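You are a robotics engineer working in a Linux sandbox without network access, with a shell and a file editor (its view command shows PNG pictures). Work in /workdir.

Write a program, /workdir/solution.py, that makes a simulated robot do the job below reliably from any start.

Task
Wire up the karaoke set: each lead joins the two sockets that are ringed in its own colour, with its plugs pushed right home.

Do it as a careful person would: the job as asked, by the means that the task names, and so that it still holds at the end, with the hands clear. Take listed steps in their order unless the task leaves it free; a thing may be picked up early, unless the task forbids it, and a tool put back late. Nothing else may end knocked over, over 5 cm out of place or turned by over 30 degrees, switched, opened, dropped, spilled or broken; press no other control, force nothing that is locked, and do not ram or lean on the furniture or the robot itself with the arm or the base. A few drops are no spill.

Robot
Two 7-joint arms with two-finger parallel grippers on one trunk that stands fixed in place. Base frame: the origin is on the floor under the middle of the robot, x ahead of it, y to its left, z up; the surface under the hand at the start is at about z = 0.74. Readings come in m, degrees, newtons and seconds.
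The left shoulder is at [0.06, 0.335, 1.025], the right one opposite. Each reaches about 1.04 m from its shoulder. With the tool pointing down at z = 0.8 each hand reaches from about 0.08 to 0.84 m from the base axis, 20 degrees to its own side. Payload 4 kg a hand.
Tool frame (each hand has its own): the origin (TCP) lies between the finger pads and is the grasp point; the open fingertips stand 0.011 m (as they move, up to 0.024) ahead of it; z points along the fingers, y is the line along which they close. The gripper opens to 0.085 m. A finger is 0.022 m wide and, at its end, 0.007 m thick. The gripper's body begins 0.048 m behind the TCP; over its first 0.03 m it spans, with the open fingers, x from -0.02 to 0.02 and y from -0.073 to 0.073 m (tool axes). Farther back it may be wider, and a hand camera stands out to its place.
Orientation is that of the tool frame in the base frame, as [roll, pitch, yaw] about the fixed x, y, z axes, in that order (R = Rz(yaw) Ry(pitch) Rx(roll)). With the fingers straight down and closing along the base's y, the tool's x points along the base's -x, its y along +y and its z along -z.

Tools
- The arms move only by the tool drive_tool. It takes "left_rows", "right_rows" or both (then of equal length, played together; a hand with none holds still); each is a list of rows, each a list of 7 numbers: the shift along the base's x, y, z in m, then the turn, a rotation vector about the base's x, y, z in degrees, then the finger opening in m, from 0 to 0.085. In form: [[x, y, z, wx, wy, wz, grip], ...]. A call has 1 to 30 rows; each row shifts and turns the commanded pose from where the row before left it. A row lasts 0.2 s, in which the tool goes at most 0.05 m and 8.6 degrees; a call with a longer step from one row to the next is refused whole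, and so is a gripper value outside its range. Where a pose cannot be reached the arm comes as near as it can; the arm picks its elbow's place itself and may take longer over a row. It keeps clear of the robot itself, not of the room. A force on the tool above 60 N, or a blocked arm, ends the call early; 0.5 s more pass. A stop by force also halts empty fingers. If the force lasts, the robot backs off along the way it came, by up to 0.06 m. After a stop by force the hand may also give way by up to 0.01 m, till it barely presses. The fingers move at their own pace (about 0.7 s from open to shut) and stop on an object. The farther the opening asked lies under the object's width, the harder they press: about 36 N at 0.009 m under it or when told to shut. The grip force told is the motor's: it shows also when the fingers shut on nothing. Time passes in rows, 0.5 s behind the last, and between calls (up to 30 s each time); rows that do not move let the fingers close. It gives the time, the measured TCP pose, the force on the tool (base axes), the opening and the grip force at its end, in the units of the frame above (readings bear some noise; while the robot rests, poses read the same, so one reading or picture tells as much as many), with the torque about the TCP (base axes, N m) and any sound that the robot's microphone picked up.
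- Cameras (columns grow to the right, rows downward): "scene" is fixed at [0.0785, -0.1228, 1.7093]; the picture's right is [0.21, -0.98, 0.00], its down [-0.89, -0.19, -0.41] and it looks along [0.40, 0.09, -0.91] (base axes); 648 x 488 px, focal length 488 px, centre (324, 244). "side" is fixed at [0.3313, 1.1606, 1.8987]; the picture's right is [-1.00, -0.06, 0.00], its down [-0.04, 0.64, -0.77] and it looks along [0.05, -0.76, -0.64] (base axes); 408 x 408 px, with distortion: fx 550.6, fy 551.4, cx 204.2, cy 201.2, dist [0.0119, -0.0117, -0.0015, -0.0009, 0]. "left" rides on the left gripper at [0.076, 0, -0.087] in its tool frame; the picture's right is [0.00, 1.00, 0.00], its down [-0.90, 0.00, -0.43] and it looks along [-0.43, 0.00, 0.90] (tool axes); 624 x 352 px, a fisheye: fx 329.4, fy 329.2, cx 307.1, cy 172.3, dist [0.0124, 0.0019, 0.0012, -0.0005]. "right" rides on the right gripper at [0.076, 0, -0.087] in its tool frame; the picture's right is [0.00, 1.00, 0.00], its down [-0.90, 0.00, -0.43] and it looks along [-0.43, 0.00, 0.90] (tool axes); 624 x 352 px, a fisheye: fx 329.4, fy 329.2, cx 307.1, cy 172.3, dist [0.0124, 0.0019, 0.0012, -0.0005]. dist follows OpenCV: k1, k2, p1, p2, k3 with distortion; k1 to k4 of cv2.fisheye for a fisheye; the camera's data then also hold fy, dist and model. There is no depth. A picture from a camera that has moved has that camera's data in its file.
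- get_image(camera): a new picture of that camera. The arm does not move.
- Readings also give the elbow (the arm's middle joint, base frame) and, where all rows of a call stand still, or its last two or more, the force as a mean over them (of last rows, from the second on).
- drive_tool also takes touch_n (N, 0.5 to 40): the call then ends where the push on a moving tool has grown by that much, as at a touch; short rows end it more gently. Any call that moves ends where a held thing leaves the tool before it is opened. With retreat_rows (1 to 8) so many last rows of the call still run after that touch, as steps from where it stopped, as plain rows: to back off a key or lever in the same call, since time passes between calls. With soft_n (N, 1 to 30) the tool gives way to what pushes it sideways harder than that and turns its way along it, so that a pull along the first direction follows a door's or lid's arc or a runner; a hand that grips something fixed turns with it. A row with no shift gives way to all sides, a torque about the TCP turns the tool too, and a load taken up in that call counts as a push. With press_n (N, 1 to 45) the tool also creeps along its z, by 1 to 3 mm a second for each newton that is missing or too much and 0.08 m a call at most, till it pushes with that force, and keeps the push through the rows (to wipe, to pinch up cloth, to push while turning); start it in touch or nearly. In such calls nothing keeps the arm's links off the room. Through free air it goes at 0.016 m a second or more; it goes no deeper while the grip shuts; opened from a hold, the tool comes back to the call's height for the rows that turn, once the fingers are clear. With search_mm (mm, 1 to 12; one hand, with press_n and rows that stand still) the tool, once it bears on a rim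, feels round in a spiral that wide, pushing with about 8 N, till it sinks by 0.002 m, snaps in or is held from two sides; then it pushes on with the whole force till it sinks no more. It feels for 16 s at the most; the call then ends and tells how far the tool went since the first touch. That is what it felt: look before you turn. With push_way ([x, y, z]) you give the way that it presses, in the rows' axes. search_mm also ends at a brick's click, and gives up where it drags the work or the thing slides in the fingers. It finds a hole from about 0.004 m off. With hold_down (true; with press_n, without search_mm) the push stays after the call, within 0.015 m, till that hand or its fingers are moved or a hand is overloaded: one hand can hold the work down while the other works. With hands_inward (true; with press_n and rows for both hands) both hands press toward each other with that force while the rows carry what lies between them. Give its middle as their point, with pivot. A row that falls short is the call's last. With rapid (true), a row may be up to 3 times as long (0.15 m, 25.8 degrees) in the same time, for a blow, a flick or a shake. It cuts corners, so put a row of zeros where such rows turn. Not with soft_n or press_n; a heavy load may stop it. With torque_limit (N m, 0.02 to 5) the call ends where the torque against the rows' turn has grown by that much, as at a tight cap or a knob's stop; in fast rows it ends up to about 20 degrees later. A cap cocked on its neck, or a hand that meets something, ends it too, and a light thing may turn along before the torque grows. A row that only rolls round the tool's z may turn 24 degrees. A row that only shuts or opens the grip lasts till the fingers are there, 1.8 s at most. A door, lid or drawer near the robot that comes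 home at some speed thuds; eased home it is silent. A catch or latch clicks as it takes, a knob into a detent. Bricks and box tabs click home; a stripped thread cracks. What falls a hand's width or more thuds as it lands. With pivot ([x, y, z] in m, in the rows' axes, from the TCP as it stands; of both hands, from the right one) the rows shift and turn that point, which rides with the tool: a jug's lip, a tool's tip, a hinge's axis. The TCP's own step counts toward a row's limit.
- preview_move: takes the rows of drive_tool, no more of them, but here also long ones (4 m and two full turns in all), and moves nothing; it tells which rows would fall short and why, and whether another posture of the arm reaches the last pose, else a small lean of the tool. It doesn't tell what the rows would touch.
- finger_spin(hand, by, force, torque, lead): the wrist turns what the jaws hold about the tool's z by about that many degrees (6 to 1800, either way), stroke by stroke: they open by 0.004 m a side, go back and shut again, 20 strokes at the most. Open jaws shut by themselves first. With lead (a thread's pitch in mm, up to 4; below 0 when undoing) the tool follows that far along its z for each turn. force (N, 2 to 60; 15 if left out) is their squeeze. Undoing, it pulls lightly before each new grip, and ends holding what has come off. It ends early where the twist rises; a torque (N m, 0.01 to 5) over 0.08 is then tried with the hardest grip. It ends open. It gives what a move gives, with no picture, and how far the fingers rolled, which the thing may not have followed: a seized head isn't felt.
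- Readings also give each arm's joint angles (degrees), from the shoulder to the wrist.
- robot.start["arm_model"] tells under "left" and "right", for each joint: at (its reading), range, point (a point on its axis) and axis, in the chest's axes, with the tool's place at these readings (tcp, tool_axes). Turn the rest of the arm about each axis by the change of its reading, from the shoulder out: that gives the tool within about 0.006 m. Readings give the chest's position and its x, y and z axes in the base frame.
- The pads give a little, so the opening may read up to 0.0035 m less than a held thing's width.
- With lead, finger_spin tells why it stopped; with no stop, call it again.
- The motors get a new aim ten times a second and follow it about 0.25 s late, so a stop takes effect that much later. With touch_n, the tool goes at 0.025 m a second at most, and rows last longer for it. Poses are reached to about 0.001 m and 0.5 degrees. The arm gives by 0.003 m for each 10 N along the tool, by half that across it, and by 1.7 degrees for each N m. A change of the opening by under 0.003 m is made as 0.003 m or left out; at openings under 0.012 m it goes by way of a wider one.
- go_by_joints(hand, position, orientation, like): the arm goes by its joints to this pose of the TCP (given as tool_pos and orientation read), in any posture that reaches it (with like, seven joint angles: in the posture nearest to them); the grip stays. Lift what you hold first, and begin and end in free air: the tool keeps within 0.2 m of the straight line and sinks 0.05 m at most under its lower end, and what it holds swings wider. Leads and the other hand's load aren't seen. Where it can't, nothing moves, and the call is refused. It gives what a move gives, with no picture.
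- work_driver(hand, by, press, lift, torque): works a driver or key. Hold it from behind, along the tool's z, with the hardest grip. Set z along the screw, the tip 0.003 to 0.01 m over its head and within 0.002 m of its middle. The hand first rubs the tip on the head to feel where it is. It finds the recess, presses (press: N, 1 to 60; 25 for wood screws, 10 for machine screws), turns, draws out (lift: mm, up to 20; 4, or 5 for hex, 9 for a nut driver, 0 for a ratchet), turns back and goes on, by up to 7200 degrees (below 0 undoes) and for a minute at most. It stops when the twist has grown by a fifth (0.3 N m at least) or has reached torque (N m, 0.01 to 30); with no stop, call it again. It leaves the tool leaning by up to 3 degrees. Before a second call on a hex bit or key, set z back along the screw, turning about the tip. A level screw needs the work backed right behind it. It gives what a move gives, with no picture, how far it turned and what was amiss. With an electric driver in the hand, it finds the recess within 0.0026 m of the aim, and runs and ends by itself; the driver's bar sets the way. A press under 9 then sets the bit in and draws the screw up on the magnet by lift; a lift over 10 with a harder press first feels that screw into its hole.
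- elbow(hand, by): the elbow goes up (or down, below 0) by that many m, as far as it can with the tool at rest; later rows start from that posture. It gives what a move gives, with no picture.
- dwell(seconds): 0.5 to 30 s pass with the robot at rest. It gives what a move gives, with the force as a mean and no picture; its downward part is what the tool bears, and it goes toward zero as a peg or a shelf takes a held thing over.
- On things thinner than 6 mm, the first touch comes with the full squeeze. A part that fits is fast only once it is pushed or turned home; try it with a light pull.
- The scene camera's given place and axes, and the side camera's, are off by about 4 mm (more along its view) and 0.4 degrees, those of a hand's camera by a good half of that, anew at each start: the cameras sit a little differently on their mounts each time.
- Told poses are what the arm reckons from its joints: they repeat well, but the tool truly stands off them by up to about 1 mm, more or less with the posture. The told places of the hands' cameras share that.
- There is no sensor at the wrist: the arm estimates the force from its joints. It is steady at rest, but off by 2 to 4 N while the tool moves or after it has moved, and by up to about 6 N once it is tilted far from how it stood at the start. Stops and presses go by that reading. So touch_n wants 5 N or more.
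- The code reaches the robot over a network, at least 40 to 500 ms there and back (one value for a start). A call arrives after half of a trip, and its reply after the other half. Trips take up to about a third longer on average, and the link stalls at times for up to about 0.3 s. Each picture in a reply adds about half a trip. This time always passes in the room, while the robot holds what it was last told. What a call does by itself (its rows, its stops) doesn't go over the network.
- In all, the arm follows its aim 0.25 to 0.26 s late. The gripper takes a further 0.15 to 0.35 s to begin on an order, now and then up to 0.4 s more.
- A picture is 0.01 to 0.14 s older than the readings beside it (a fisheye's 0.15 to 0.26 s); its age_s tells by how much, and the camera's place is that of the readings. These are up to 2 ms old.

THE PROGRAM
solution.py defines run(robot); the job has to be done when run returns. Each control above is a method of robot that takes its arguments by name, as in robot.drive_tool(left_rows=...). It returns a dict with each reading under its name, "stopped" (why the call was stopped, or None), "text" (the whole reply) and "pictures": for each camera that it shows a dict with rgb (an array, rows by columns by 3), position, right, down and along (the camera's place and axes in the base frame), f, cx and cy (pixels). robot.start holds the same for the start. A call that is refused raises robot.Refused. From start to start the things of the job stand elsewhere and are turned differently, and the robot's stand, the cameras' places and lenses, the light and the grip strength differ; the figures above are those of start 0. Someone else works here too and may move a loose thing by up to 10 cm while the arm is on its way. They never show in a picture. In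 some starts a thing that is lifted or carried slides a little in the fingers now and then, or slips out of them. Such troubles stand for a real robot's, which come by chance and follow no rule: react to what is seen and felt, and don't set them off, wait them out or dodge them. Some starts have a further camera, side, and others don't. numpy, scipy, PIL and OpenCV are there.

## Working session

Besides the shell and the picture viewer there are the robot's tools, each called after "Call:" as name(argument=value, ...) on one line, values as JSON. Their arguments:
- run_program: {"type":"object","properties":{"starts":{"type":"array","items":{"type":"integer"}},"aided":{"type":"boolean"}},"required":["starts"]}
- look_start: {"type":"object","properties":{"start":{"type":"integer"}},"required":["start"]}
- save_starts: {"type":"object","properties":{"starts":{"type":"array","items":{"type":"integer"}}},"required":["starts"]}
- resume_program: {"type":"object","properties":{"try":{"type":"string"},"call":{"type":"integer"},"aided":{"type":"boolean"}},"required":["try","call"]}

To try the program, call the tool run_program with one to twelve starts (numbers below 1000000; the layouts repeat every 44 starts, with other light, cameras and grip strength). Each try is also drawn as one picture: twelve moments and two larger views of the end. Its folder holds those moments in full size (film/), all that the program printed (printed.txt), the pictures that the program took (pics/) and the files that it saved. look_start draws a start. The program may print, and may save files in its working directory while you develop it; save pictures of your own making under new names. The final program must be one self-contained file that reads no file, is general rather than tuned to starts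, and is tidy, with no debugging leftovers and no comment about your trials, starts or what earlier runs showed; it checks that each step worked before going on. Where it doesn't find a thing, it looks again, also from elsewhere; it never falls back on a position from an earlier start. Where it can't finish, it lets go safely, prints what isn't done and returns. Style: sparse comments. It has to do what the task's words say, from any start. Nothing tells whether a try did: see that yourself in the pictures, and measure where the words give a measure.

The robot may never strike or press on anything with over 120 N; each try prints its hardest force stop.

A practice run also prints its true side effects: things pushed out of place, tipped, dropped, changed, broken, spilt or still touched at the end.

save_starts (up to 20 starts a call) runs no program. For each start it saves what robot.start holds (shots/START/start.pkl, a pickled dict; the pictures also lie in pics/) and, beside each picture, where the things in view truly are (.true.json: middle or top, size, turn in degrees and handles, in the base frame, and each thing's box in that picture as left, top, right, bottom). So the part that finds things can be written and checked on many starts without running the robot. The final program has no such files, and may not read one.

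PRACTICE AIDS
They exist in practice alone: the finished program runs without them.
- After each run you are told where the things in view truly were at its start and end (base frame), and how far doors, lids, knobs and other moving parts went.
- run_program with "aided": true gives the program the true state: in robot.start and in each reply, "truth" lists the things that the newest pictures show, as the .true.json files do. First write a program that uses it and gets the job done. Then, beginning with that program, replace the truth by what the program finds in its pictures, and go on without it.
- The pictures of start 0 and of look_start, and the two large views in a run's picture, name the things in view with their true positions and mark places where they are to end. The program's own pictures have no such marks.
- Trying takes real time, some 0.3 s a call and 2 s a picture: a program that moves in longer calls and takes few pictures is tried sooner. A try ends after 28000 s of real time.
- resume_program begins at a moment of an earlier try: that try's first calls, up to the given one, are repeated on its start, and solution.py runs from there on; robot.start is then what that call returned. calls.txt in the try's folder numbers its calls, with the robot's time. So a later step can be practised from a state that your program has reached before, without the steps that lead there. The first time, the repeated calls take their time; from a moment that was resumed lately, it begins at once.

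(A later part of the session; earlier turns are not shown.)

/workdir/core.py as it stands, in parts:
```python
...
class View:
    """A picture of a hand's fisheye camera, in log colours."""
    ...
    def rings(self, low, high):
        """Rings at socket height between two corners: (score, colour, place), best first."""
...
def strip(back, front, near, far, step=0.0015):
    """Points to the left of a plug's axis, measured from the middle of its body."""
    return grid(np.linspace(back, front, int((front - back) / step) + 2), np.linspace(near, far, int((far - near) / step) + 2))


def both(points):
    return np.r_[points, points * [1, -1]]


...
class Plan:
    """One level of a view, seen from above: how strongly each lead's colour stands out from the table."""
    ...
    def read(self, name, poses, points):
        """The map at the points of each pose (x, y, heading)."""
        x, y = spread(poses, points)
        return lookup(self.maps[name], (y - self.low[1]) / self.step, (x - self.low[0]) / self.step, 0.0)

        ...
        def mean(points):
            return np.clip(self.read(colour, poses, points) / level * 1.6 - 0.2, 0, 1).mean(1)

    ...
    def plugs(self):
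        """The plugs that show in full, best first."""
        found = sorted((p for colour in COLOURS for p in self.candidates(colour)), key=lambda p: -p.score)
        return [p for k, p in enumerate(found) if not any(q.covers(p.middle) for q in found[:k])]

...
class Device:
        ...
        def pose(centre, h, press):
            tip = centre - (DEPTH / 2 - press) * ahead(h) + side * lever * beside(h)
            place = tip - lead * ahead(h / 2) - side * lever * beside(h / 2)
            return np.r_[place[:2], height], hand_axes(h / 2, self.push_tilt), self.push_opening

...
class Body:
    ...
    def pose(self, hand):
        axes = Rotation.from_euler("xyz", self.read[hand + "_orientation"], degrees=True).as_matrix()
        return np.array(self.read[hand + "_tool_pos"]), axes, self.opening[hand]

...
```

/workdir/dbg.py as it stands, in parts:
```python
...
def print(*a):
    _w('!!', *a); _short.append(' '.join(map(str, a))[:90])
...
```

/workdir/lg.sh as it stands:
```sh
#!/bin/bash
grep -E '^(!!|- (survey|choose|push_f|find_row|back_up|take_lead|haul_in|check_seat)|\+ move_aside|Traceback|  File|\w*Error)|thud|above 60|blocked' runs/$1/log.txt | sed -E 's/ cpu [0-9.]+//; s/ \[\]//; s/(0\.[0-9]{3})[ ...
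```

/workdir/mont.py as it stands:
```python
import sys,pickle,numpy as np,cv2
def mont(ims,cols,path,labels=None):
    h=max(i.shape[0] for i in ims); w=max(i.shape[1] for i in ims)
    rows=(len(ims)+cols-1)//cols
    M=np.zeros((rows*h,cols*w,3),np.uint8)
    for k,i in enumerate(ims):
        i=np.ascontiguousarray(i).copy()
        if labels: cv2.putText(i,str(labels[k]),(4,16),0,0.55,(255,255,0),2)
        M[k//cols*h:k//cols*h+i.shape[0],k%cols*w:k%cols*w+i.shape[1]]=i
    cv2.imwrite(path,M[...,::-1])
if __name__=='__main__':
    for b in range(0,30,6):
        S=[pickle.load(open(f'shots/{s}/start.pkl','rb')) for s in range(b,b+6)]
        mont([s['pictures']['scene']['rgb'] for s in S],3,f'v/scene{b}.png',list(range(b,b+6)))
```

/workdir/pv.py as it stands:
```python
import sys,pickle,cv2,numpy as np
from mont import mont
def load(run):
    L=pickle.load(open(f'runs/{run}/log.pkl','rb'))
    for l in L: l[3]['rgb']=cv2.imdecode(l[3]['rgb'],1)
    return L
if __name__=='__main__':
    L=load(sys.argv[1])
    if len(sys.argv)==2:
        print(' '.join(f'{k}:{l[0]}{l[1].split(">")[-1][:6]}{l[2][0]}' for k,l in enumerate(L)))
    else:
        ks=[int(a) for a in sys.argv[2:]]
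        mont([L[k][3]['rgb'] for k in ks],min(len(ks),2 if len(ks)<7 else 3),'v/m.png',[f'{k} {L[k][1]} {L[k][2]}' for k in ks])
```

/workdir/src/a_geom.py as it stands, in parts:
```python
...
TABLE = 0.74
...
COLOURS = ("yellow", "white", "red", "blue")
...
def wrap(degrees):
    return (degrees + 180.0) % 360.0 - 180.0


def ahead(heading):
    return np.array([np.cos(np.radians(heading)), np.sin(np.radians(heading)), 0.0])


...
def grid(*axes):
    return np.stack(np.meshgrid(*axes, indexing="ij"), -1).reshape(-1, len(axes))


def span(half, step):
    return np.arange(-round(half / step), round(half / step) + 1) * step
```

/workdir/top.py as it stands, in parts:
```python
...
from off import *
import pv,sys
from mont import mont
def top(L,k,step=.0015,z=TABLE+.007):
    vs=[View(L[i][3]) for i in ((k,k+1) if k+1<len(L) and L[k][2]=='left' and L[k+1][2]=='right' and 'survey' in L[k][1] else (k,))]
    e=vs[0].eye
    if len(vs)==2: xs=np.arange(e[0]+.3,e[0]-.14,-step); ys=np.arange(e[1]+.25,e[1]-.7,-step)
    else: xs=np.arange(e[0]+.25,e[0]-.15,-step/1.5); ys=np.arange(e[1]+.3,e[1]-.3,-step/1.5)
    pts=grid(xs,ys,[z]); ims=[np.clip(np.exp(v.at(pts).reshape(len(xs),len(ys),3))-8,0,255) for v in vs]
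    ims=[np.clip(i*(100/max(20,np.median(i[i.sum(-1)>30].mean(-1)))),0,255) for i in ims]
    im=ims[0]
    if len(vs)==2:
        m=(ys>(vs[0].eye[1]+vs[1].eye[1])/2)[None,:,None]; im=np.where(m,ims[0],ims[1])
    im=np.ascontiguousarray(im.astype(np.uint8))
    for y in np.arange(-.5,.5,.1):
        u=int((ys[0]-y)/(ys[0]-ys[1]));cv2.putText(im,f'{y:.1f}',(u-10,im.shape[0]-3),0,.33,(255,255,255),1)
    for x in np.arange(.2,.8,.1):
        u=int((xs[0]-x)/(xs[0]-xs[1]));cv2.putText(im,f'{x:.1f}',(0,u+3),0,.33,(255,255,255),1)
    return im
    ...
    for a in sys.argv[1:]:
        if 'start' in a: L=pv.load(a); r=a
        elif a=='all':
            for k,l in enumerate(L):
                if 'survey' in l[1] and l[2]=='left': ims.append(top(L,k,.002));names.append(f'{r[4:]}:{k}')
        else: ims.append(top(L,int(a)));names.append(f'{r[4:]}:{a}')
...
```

```bash
cd /workdir; python - <<'E'
s=open('top.py').read()
s=s.replace("xs=np.arange(e[0]+.3,e[0]-.14,-step); ys=np.arange(e[1]+.25,e[1]-.7,-step)","xs=np.arange(F[0]+.025,F[0]-.34,-step); ys=np.arange(F[1]+.42,F[1]-.5,-step)")
s=s.replace("L=pv.load(a); r=a","L=pv.load(a); r=a; F=[float(v) for v in re.search(r'<player \\[(\\S+), (\\S+)\\]',open(f'runs/{a}/log.txt').read()).groups()]")
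s=s.replace("import pv,sys","import pv,sys,re")
s=s.replace("elif a=='all':","elif ':' in a:\n            lo,hi=(int(v) for v in a.split(':'))").replace("l[2]=='left': ims","l[2]=='left' and lo<=k<=hi: ims")
open('top.py','w').write(s)
E
./lg.sh 020_start5 | grep -v 'check_seat' | tail -48 | cut -c1-150; python pv.py 020_start5 | cut -c600-; 
```

```text
- take_lead left  
- survey [<y[.586, .283] h78 s.59> <y[.549, .158] h-107 s.55>]  
- choose [left 45 <y@player [.709, .056]> 0]  
!! the fingers did not get the y plug alone
- survey [<y[.571, .224] h-102 s.55> <y[.548, .157] h-106 s.52>]  
- choose [left 45 <y@screen [.709, .170]> 0]  
!! the fingers did not get the y plug alone
- survey [<y[.548, .158] h-107 s.65> <y[.571, .160] h-93 s.64>]  
+ move_aside [<y[.548, .158] h-107 s.65>]
- take_lead left  
- survey [<y[.531, .206] h-106 s.59> <y[.570, .321] h69 s.59>]  
- choose [left 45 <y@player [.709, .056]> 0]  
!! the fingers did not get the y plug alone
- survey [<y[.530, .205] h-106 s.62> <y[.551, .209] h-96 s.55>]  
+ move_aside [<y[.530, .205] h-106 s.62>]
- take_lead left  
- survey [<y[.520, .265] h-102 s.60> <y[.555, .380] h70 s.58>]  
- choose [left 45 <y@player [.709, .056]> 0]  
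!! the fingers did not get the y plug alone
- survey [<y[.520, .265] h-103 s.62> <y[.559, .391] h69 s.54>]  
- choose [left 45 <y@player [.709, .056]> 0]  
!! the fingers did not get the y plug alone
- survey [<y[.518, .266] h-104 s.67> <y[.537, .321] h-102 s.57>]  
- choose [left 45 <y@screen [.709, .170]> 0]  
!! the fingers did not get the y plug alone
- survey [<y[.515, .268] h-108 s.73> <y[.542, .269] h-90 s.64>]  
+ move_aside [<y[.542, .269] h-90 s.64>]
- take_lead left  
- survey [<y[.560, .236] h-106 s.59> <y[.595, .356] h72 s.56>]  
- choose [left 45 <y@player [.709, .056]> 0]  
!! the fingers did not get the y plug alone
- survey [<y[.540, .237] h-115 s.73> <y[.564, .237] h-102 s.66>]  
+ move_aside [<y[.540, .237] h-115 s.73>]
- take_lead left  
- survey [<y[.542, .288] h-49 s.78> <y[.518, .268] h-69 s.72>]  
+ move_aside [<y[.542, .288] h-49 s.78>]
- take_lead left  
- survey [<y[.565, .230] h-57 s.76> <y[.537, .214] h-81 s.69>]  
+ move_aside [<y[.565, .230] h-57 s.76>]
- take_lead left  
- survey [<y[.577, .261] h-66 s.68> <y[.527, .376] h111 s.57>]  
- choose [left 45 <y@player [.709, .056]> 0]  
!! the fingers did not get the y plug alone
- survey [<y[.578, .262] h-65 s.76> <y[.558, .251] h-78 s.65>]  
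+ move_aside [<y[.558, .251] h-78 s.65>]
- take_lead left  
!! Not done: the y socket of the screen is still empty.
!! Not done: the y socket of the player is still empty.
_al 46:238pickl 47:242plug_il 48:256check_l 49:258surveyl 50:259surveyr 51:261find_al 52:266pickl 53:270plug_il 54:284check_l 55:288surveyl 56:289surveyr 57:291take_ll 58:304surveyl 59:305surveyr 60:307find_al 61:316surveyl 62:317surveyr 63:321find_al 64:331surveyl 65:332surveyr 66:334take_ll 67:348surveyl 68:349surveyr 69:351find_al 70:361surveyl 71:362surveyr 72:364take_ll 73:378surveyl 74:379surveyr 75:381find_al 76:391surveyl 77:392surveyr 78:394find_al 79:404surveyl 80:405surveyr 81:407find_al 82:417surveyl 83:418surveyr 84:420take_ll 85:434surveyl 86:435surveyr 87:437find_al 88:447surveyl 89:448surveyr 90:450take_ll 91:464surveyl 92:465surveyr 93:467take_ll 94:481surveyl 95:482surveyr 96:484take_ll 97:498surveyl 98:499surveyr 99:501find_al 100:511surveyl 101:512surveyr 102:514take_ll
```

```bash
cd /workdir; python - <<'E'
import pv,cv2,numpy as np
from mont import mont
L=pv.load('020_start5'); ks=[49,55,58,60,67,69]
mont([L[k][3]['rgb'] for k in ks],2,'v/m.png',[f'{k} {L[k][1][-8:]}' for k in ks])
E
```

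```text
(no output)
```

View /workdir/v/m.png

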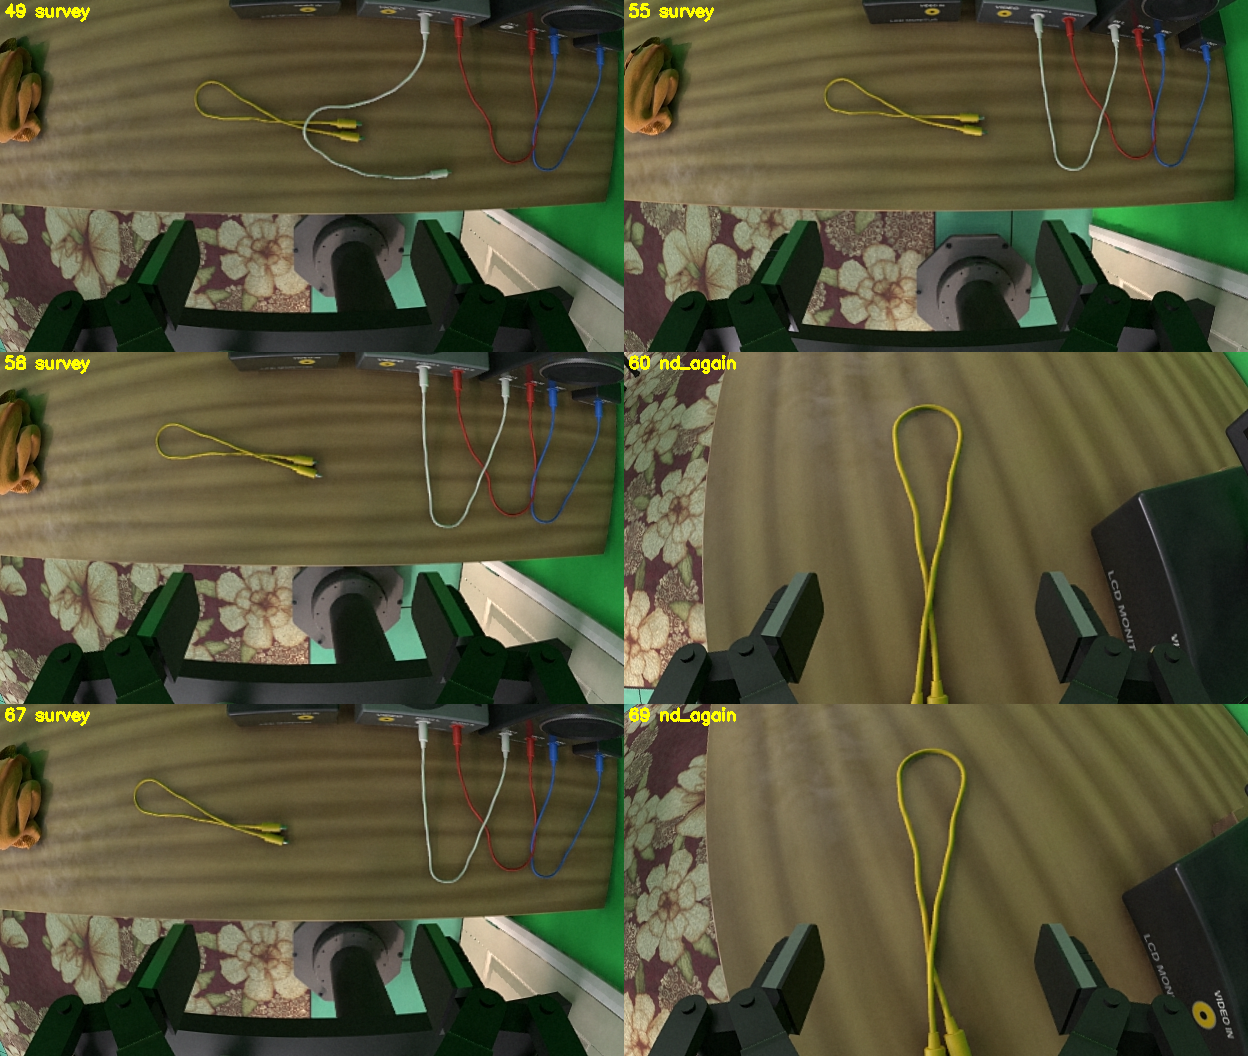

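```bash
cd /workdir; cat > ds.py <<'E'
"""collect (view, truth) samples from aided logs"""
from off import *
import pv,sys,re,os
def samples(runs):
    for r in runs:
        if not os.path.exists(f'runs/{r}/log.pkl'): continue
        m=re.search(r'<player \[(\S+), (\S+)\]',open(f'runs/{r}/log.txt').read())
        if not m: continue
        F=[float(v) for v in m.groups()]; L=pv.load(r); last={}
        for k,l in enumerate(L):
            if not l[5]: continue
            kind='s' if 'survey' in l[1] else 'c' if ('find_again' in l[1] or 'look_at' in l[1]) else None
            if not kind: continue
            T=[(t['name'][:-5],np.array(t['centre']),t['yaw']) for t in l[5] if t['name'].endswith(' plug')]
            key=(kind,l[2]); sig=np.round([t[1] for t in T],2).tolist()
            if last.get(key)==sig: continue
            last[key]=sig
            yield r,k,kind,l,F,T
def plan_of(kind,l,F):
    v=View(l[3]); e=v.eye
    if kind=='s': return Plan(v,(F[0]-.33,max(F[1]-.487,e[1]-.42)),(F[0]+.02,e[1]+.42),TABLE+.007)
    c=v.eye+v.axes[2]*(TABLE-e[2])/v.axes[2][2]
    return Plan(v,c-.13,np.minimum(c+.13,[F[0],9,9]),TABLE+.007,.0007)
RUNS=[os.path.basename(d) for d in sorted(glob.glob('runs/01[89]*')+glob.glob('runs/02*'))]
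if __name__=='__main__':
    out=[]
    for r,k,kind,l,F,T in samples(RUNS):
        plan=plan_of(kind,l,F)
        plan.maps={n:(m*160).clip(0,255).astype(np.uint8) for n,m in plan.maps.items()}; eye=plan.view.eye; plan.view=None
        out.append((r,k,kind,plan,F,T,eye))
    import zlib
    open('v/ds.z','wb').write(zlib.compress(pickle.dumps(out),1)); print(len(out))
E
time python ds.py
cat > ev.py <<'E'
from off import *
import zlib,sys
D=pickle.loads(zlib.decompress(open('v/ds.z','rb').read()))
def items(step=1):
    for r,k,kind,plan,F,T,eye in D[::step]:
        p=Plan.__new__(Plan); p.__dict__.update(plan.__dict__); p.maps={n:m.astype(np.float32)/160 for n,m in plan.maps.items()}
        yield r,k,kind,p,F,T,eye
def label(p,T,eye):
    best=(9,None)
    for t in T:
        if t[0]!=p.colour: continue
        c=eye+(t[1]-eye)*(TABLE+.007-eye[2])/(t[1][2]-eye[2])
        d=np.linalg.norm((c-p.middle-(0.01 if p.colour=='blue' else 0)*ahead(p.heading))[:2])
        if d<best[0]: best=(d,t)
    if best[1] is not None and best[1][1][2]>.765 and best[0]<.03: return 'seated'
    if best[0]<.008 and abs(wrap(2*(p.heading-90-best[1][2]))/2)<15: return 'true'
    return 'near' if best[0]<.025 else 'false'
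if __name__=='__main__':
    rows=[];miss=[]
    for r,k,kind,plan,F,T,eye in items(int(sys.argv[1]) if len(sys.argv)>1 else 1):
        P=[p for p in plan.plugs() if F[0]-.31<p.middle[0]<F[0]-.005]
        rows+=[(kind,p.colour,label(p,T,eye),p.score,r,k,p.pose.round(3).tolist()) for p in P]
        for t in T:
            if t[1][2]<.76 and plan.read('shown',np.r_[t[1][:2],0],grid(span(.03,.01),span(.03,.01))).min()>.5 and abs(t[1][1]-eye[1])<.24:
                if not any(label(p,[t],eye)=='true' for p in P): miss.append((r,k,kind,t[0]))
    pickle.dump((rows,miss),open('v/ev.pkl','wb'))
    for kind in 'sc':
        for c in COLOURS:
            S={l:np.array([x[3] for x in rows if x[:3]==(kind,c,l)]) for l in ('true','near','false')}
            print(kind,c,'true',len(S['true']),np.percentile(S['true'],[0,2,10,50]).round(2),'| near',len(S['near']),np.sort(S['near'])[::-1][:4].round(2),'| false',len(S['false']),np.sort(S['false'])[::-1][[0,2,5,10,20]].round(2) if len(S['false'])>20 else np.sort(S['false'])[::-1][:4].round(2),'| missed',sum(m[2:]==(kind,c) for m in miss))
E
time python ev.py
```

```text
498
s yellow true 442 [0.48 0.55 0.63 0.75] | near 17 [0.78 0.78 0.78 0.76] | false 1062 [0.74 0.71 0.68 0.65 0.62] | missed 15
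s white true 367 [0.41 0.5  0.6  0.76] | near 10 [0.59 0.59 0.57 0.51] | false 103 [0.65 0.58 0.55 0.53 0.5 ] | missed 0
s red true 289 [0.54 0.61 0.71 0.77] | near 3 [0.65 0.57 0.51] | false 940 [0.66 0.65 0.61 0.6  0.59] | missed 5
s blue true 237 [0.51 0.59 0.63 0.71] | near 0 [] | false 1 [0.58] | missed 0
c yellow true 74 [0.5  0.54 0.72 0.89] | near 0 [] | false 12 [0.57 0.55 0.53 0.5 ] | missed 2
c white true 48 [0.5  0.5  0.63 0.82] | near 1 [0.43] | false 7 [0.56 0.53 0.51 0.51] | missed 0
c red true 66 [0.68 0.71 0.75 0.83] | near 0 [] | false 1 [0.45] | missed 0
c blue true 68 [0.68 0.69 0.77 0.86] | near 1 [0.61] | false 0 [] | missed 1
real	0m20.990s
user	0m33.226s
sys	0m2.335s

real	2m52.938s
user	2m52.599s
sys	0m0.508s
```

```bash
cd /workdir; cat > ev2.py <<'E'
from ev import *
rows,miss=pickle.load(open('v/ev.pkl','rb'))
by={}
for x in rows: by.setdefault((x[4],x[5]),[]).append(x)
G=grid(np.arange(-.04,.0401,.001),span(.014,.001)); out=[]
for r,k,kind,plan,F,T,eye in items():
    for x in by.get((r,k),[]): out.append((x,plan.read(x[1],np.array(x[6]),G).reshape(81,29)))
pickle.dump(out,open('v/patch.pkl','wb'))
E
python ev2.py; python - <<'E'
import pickle,numpy as np,cv2
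from mont import mont
O=pickle.load(open('/workdir/v/patch.pkl','rb'))
def show(sel): 
    return [(cv2.resize(np.repeat((p[::-1,::-1]*200).clip(0,255).astype('u1')[...,None],3,2),None,fx=2,fy=2),f'{x[1][0]}{x[3]*100:.0f}') for x,p in sel]
Fa=sorted([o for o in O if o[0][2]=='false'],key=lambda o:-o[0][3]); T=sorted([o for o in O if o[0][2]=='true'],key=lambda o:o[0][3]); N=sorted([o for o in O if o[0][2]=='near'],key=lambda o:-o[0][3])
S=show(Fa[:72:3])+show(T[:144:6])+show(N[:24])+show(T[500::45][:24])
mont([s[0] for s in S],24,'/workdir/v/m.png',[s[1] for s in S])
E
```

```text
(no output)
```

View /workdir/v/m.png

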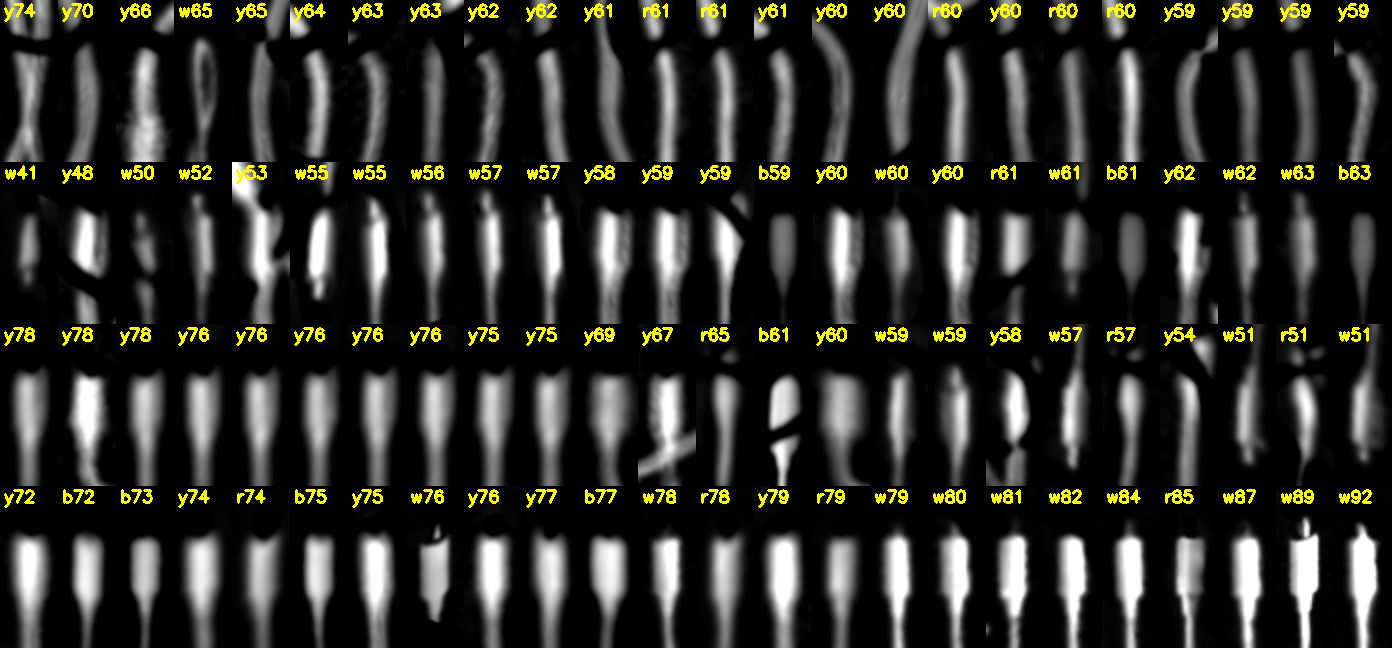

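```bash
cd /workdir; cat > ev3.py <<'E'
import pickle,numpy as np
O=pickle.load(open('v/patch.pkl','rb'))
lab=np.array([o[0][2] for o in O]); sc=np.array([o[0][3] for o in O]); col=np.array([o[0][1] for o in O]); P=np.array([o[1] for o in O])
def m(a,b,w): return P[:,40+a:41+b,14-w:15+w].sum(2).mean(1)
body=m(-12,12,7); back=m(-40,-28,7); front=m(26,36,7)
thick=np.clip(1-back/body,-.2,.6); end=np.clip(front/body,0,1)
T=lab=='true'; F=lab=='false'
def rep(n,s):
    print(n,'true',np.percentile(s[T],[0,.5,1,2,5,10,50]).round(2),'false',np.sort(s[F])[::-1][[0,1,2,5,10,20,50,100]].round(2),'pairs wrong %.5f'%(s[T][:,None]<s[F][None]).mean())
rep('score',sc); rep('thick',thick); rep('body',body)
for a in (.3,.5,.8):
  for b in (0,.2):
    for c in (0,.02):
      rep(f'{a} {b} {c}',sc+a*(np.minimum(thick,.45)-.45)-b*end+c*(np.minimum(body,9)-9))
E
python ev3.py
```

```text
score true [0.41 0.49 0.51 0.55 0.6  0.64 0.76] false [0.74 0.72 0.71 0.68 0.65 0.63 0.6  0.58] pairs wrong 0.00785
thick true [0.17 0.44 0.52 0.55 0.58 0.6  0.6 ] false [0.6  0.6  0.6  0.6  0.6  0.6  0.59 0.46] pairs wrong 0.00280
body true [ 4.13  5.39  6.02  6.74  7.9   8.98 12.94] false [17.28 14.78 14.75 13.99 12.6  11.86  9.51  8.06] pairs wrong 0.01534
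0.3 0 0 true [0.41 0.46 0.51 0.55 0.6  0.64 0.76] false [0.66 0.65 0.64 0.63 0.6  0.57 0.53 0.5 ] pairs wrong 0.00172
0.3 0 0.02 true [0.33 0.42 0.48 0.54 0.58 0.62 0.76] false [0.61 0.61 0.59 0.57 0.54 0.52 0.48 0.45] pairs wrong 0.00117
0.3 0.2 0 true [0.41 0.46 0.5  0.55 0.59 0.64 0.75] false [0.64 0.64 0.62 0.59 0.56 0.53 0.5  0.46] pairs wrong 0.00094
0.3 0.2 0.02 true [0.33 0.42 0.47 0.54 0.57 0.62 0.75] false [0.59 0.57 0.56 0.52 0.5  0.47 0.45 0.41] pairs wrong 0.00060
0.5 0 0 true [0.4  0.46 0.51 0.55 0.6  0.64 0.76] false [0.64 0.64 0.63 0.6  0.58 0.54 0.5  0.47] pairs wrong 0.00110
0.5 0 0.02 true [0.33 0.42 0.48 0.54 0.58 0.62 0.76] false [0.59 0.58 0.57 0.55 0.52 0.5  0.45 0.41] pairs wrong 0.00075
0.5 0.2 0 true [0.4  0.46 0.5  0.55 0.59 0.64 0.75] false [0.64 0.63 0.61 0.57 0.55 0.5  0.48 0.45] pairs wrong 0.00067
0.5 0.2 0.02 true [0.33 0.42 0.47 0.54 0.57 0.62 0.75] false [0.59 0.56 0.55 0.51 0.48 0.45 0.42 0.38] pairs wrong 0.00042
0.8 0 0 true [0.33 0.46 0.51 0.55 0.59 0.64 0.76] false [0.64 0.63 0.62 0.58 0.56 0.53 0.47 0.45] pairs wrong 0.00081
0.8 0 0.02 true [0.28 0.42 0.48 0.54 0.58 0.62 0.76] false [0.59 0.58 0.56 0.53 0.51 0.47 0.42 0.38] pairs wrong 0.00057
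0.8 0.2 0 true [0.33 0.45 0.5  0.54 0.59 0.63 0.75] false [0.64 0.61 0.61 0.56 0.53 0.5  0.46 0.43] pairs wrong 0.00056
0.8 0.2 0.02 true [0.28 0.42 0.47 0.53 0.57 0.62 0.75] false [0.59 0.56 0.52 0.5  0.47 0.44 0.39 0.35] pairs wrong 0.00038
```

```bash
cd /workdir; python top.py 020_start12 20:200; ./lg.sh 020_start12 | grep -v 'survey\|check_seat\|take_lead' | cut -c1-100 | tr '\n' ' '; echo;  ./lg.sh 020_start10 | grep -v 'survey\|check_seat\|take_lead' | cut -c1-100 | tr '\n' ' '
```

```text
- find_row None ('[<screen [.660, .191] h.1> <player [.66, .001] h-.1> <speaker [.659, -.191] h-.2>  - back_up None [<microphone [.660, -.358] h.0>]   + move_aside [<red[.474, -.232] h119 s.77>] + move_aside [<red[.521, -.206] h126 s.79>] - choose None   - choose None   + move_aside [<b[.568, -.136] h106 s.75>] - choose None   - choose [right 35 <b@microphone [.660, -.358]> 0]   - choose [right 35 <b@speaker [.659, -.245]> 24]   - choose [right 45 <red@speaker [.66, -.193]> 0]   - choose [right 35 <red@player [.66, -.053]> 0]   - choose [left 45 <w@player [.659, .000]> 0]   - choose [left 45 <w@speaker [.661, -.141]> 0]   - choose [left 45 <y@screen [.660, .161]> 0]   + move_aside [<y[.534, .059] h22 s.69>] + move_aside [<y[.528, .046] h11 s.77>] + move_aside [<y[.529, .065] h7 s.78>] + move_aside [<y[.513, .098] h23 s.78>] + move_aside [<y[.444, .149] h91 s.63>] + move_aside [<y[.497, .177] h74 s.67>] - choose [left 35 <y@player [.660, .055]> 0]   
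- find_row None ('[<screen [.694, .147] h-.9> <player [.711, -.049] h-.7> <speaker [.707, -.245] h.2 - back_up None [<screen [.713, .146] h.0>]   - back_up None [<speaker [.708, -.245] h.0>]   - back_up None [<microphone [.708, -.409] h.0>]   - choose None   - choose None   + move_aside [<b[.603, -.273] h89 s.73>] - choose None   - choose [right 35 <b@microphone [.708, -.409]> 0]   - choose None   + move_aside [<b[.664, -.281] h73 s.73>] - choose [right 45 <b@speaker [.708, -.299]> 0]   - choose [right 45 <red@speaker [.709, -.242]> 0]   !! no loose red plug is in sight !! no loose red plug is in sight - haul_in None [<red@speaker [.709, -.244]>]   - choose [right 45 <red@player [.710, -.104]> 0]   + move_aside [<y[.614, -.042] h-109 s.71>] - choose [left 45 <w@player [.708, -.049]> 0]   - push_from_behind True [<w@player [.712, -.052]>]   - choose [left 45 <w@speaker [.709, -.190]> 0]   + move_aside [<y[.554, -.065] h-96 s.72>] - choose [left 45 <y@screen [.713, .116]> 0]   + move_aside [<y[.513, -.042] h-110 s.74>] + move_aside [<y[.563, -.013] h-107 s.74>] + move_aside [<y[.549, .046] h-107 s.72>] + move_aside [<y[.533, .096] h-130 s.77>] + move_aside [<y[.563, .045] h-100 s.74>] + move_aside [<y[.531, .095] h-129 s.76>] + move_aside [<y[.57, .052] h-99 s.59>] + move_aside [<y[.523, .094] h-132 s.73>] - choose [left 45 <y@player [.712, .002]> 0]   
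```

View /workdir/v/m.png

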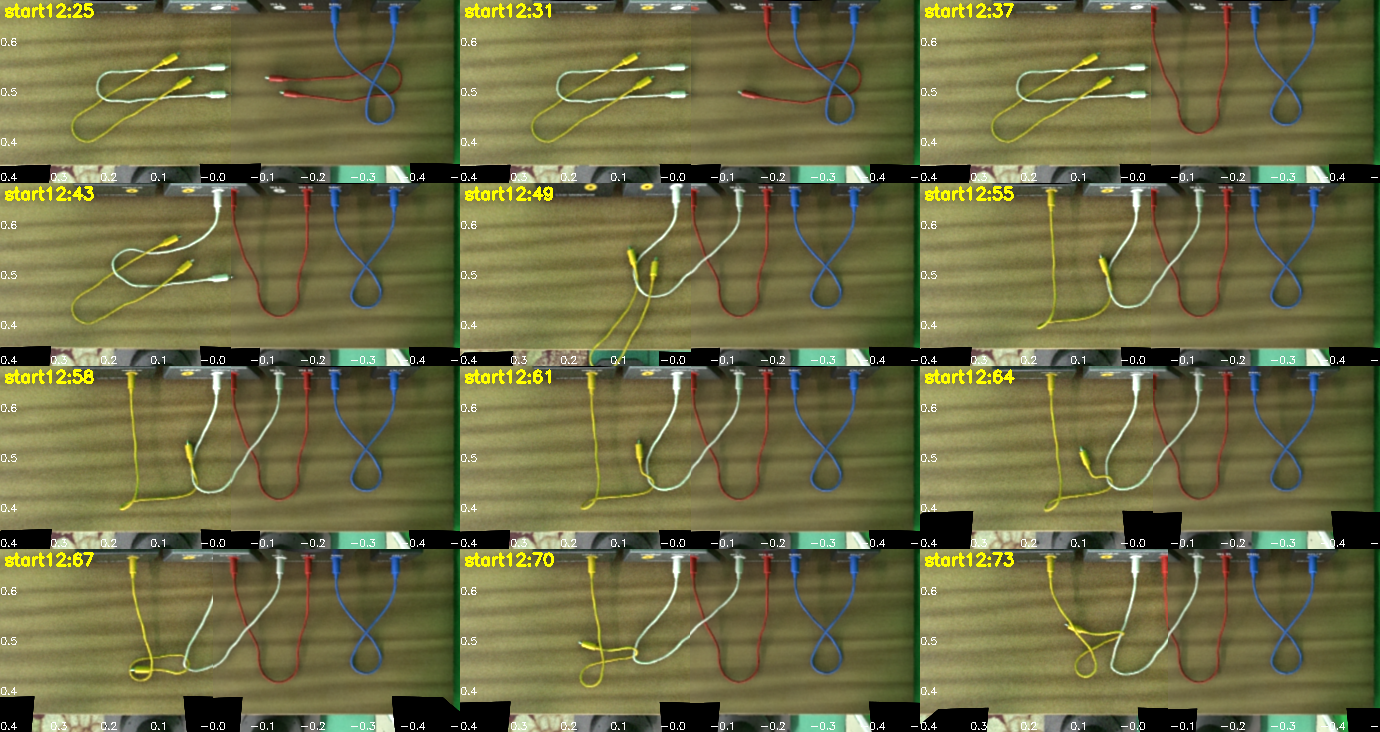

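```bash
cd /workdir; python top.py 020_start10 33:48 68:100; grep -A22 '+ push_from_behind' runs/020_start10/log.txt | cut -c1-150 | sed 's/plug_in>push_from_behind//'
```

```text
+ push_from_behind [left <white@player [0.7121, -0.0521]> _ 0]
271  l dr t 562.7 [0.6852, -0.0532, 0.7999] [-179.8, -44.8, -0.8] F [-2.5, 1.4, 0.0] g 0.0234 0.1   
272  l dr t 564.3 [0.6541, -0.0509, 0.7907] [180.0, -45.7, -0.6] F [-1.3, -0.9, -0.2] g 0.0234 0.0   
273  l dr t 566.2 [0.6537, -0.0517, 0.7908] [179.9, -45.6, -0.8] F [-1.3, -2.3, 0.1] g 0.0073 30.6   
+ push [left [_ _ 0.0000] _ 48]
274 >push l dr t 567.4 [0.6538, -0.0518, 0.791] [180.0, -45.0, -0.5] F [-5.6, 0.1, 1.6] g 0.0073 29.8   
275 >push l dr t 568.6 [0.6539, -0.052, 0.7908] [-179.9, -44.8, -0.5] F [-11.2, 1.5, 2.9] g 0.0073 29.6   
276 >push l dr t 569.8 [0.6541, -0.052, 0.7903] [-179.9, -44.8, -1.2] F [-13.6, 1.3, 4.0] g 0.0073 29.7   
277 >push l dr t 571.1 [0.6542, -0.0525, 0.7899] [-180.0, -44.7, -1.0] F [-19.0, 1.9, 4.3] g 0.0073 29.6   
278 >push l dr t 572.3 [0.654, -0.0529, 0.7899] [179.9, -44.6, -0.4] F [-23.7, 1.8, 4.7] g 0.0073 29.8   
279 >push l dr t 573.5 [0.6542, -0.0527, 0.7896] [179.7, -44.6, -1.0] F [-27.2, 1.4, 3.7] g 0.0073 30.0   
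280 >push l dr t 574.7 [0.6542, -0.0531, 0.7894] [-179.7, -44.9, -1.2] F [-29.4, 0.8, 2.8] g 0.0073 29.8   
281 >push l dr t 576.0 [0.6571, -0.0525, 0.7912] [179.9, -45.1, -0.5] F [-30.5, -0.5, 2.1] g 0.0073 29.5   ['heard: snap']
282 >push l dr t 577.3 [0.6573, -0.0521, 0.7915] [179.5, -45.4, -0.3] F [-5.3, -2.0, 3.2] g 0.0073 29.6   
- push True [] cpu 0.0  
- push_from_behind True [<white@player [0.7121, -0.0521]>] cpu 0.0  
+ check_seat [left <white@player [0.7121, -0.0521]>]
283 plug_in>check_seat l dr t 579.5 [0.6573, -0.052, 0.7914] [179.5, -45.4, -0.4] F [0.0, -0.2, 3.0] g 0.0301 0.0   
284 plug_in>check_seat l dr t 581.5 [0.6303, -0.0505, 0.8524] [179.5, -45.4, 0.1] F [-2.1, -0.6, 0.6] g 0.0301 0.0   
285 plug_in>check_seat l dr t 583.8 [0.6299, -0.0504, 0.8522] [179.5, -45.4, 0.1] F [-2.2, -0.3, 0.4] g 0.0851 0.0   
286 plug_in>check_seat PIC 53 left
- check_seat 0.0012 [<white@player [0.7121, -0.0521]>] cpu 0.0  
- plug_in None [<white@player [0.7121, -0.0521]>] cpu 0.2  
```

View /workdir/v/m.png

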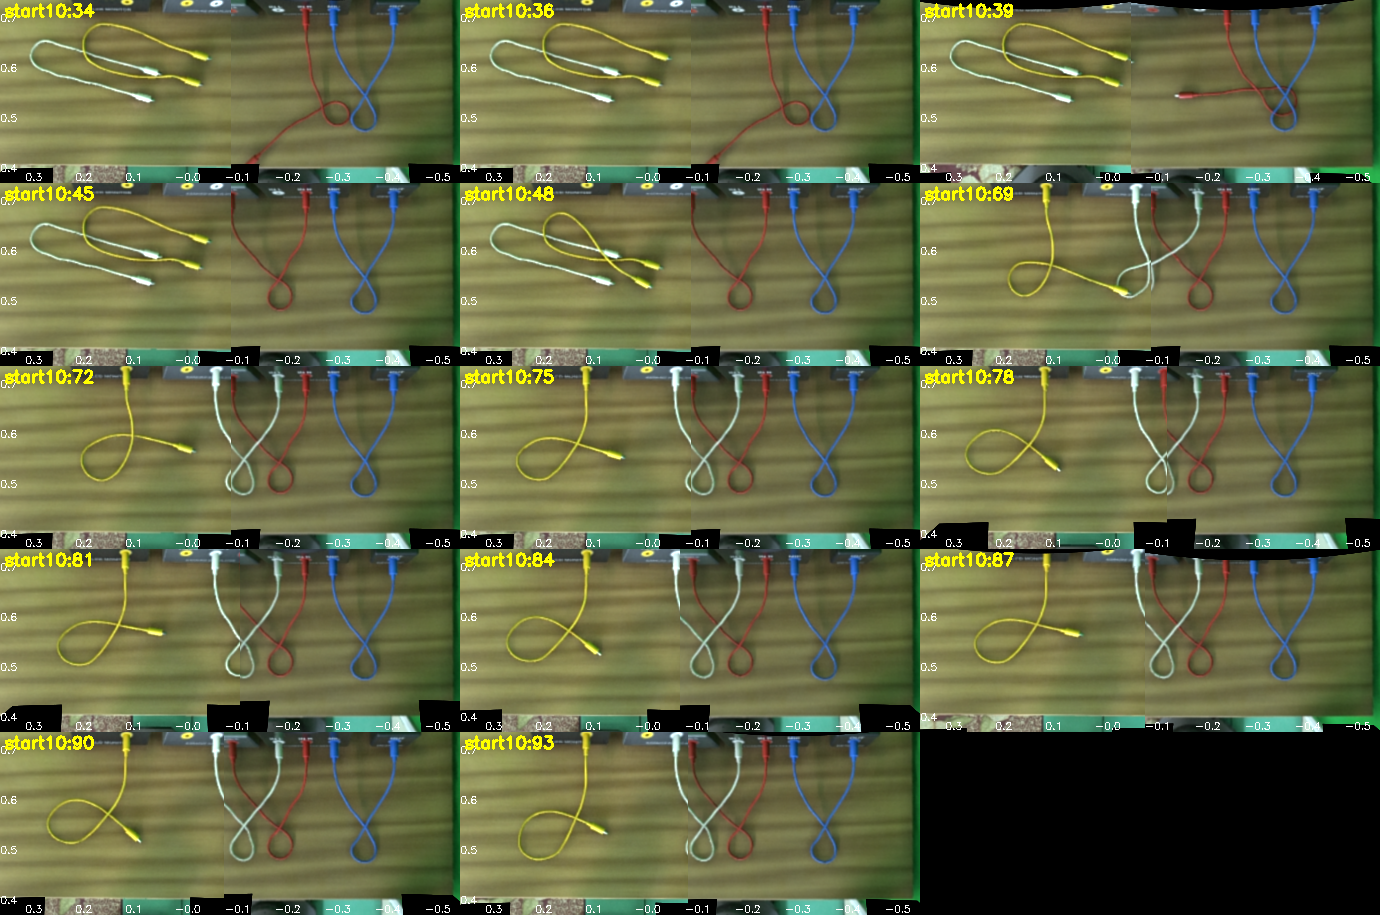

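```bash
cd /workdir; python - <<'E'
from ds import *
L=pv.load('020_start10')
for k in (72,75,81):
    plan=plan_of('s',L[k],[.711,-.049]); p=[p for p in plan.plugs() if p.colour=='yellow' and p.middle[0]<.65][0]
    for z in (both(strip(-.045,.024,0,.008)),both(strip(-.045,.012,0,.008)),both(strip(-.045,.024,.005,.012))):
        print(k,[round(float((plan.read(c,p.pose,z)>.4).mean()),3) for c in ('white','red','blue')],end=' | ')
    print()
E=[];S=[]
for r in RUNS[3:]:
    L=pv.load(r)
    for l in L:
        if 'check_seat' in l[1] or 'back_up' in l[1]:
            v=View(l[3]); T=l[5]
            if 'back' in l[1] or 1:
              for c,place,h,n in data.rings(T):
                if abs(place[1]-v.eye[1])>.14: continue
                f=any(t['name']==c+' plug' and np.linalg.norm(np.array(t['centre'])-place)<.02 for t in T)
                s=max([x[0] for x in v.rings(place-.02,place+.02) if x[1]==c],default=0)
                (S if f else E).append(s)
print('empty',np.percentile(E,[0,5,10,25,50]).round(2),len(E),'seated',np.sort(S)[::-1][:10].round(2),len(S))
E
```

```text
72 [0.022, 0.0, 0.0] | 72 [0.0, 0.0, 0.0] | 72 [0.007, 0.0, 0.0] | 
75 [0.039, 0.0, 0.0] | 75 [0.0, 0.0, 0.0] | 75 [0.002, 0.0, 0.0] | 
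81 [0.018, 0.0, 0.0] | 81 [0.0, 0.0, 0.0] | 81 [0.007, 0.0, 0.0] | 
empty [0.   0.   0.57 0.82 1.  ] 216 seated [0.58 0.56 0.54 0.54 0.53 0.53 0.53 0.52 0.52 0.52] 143
```

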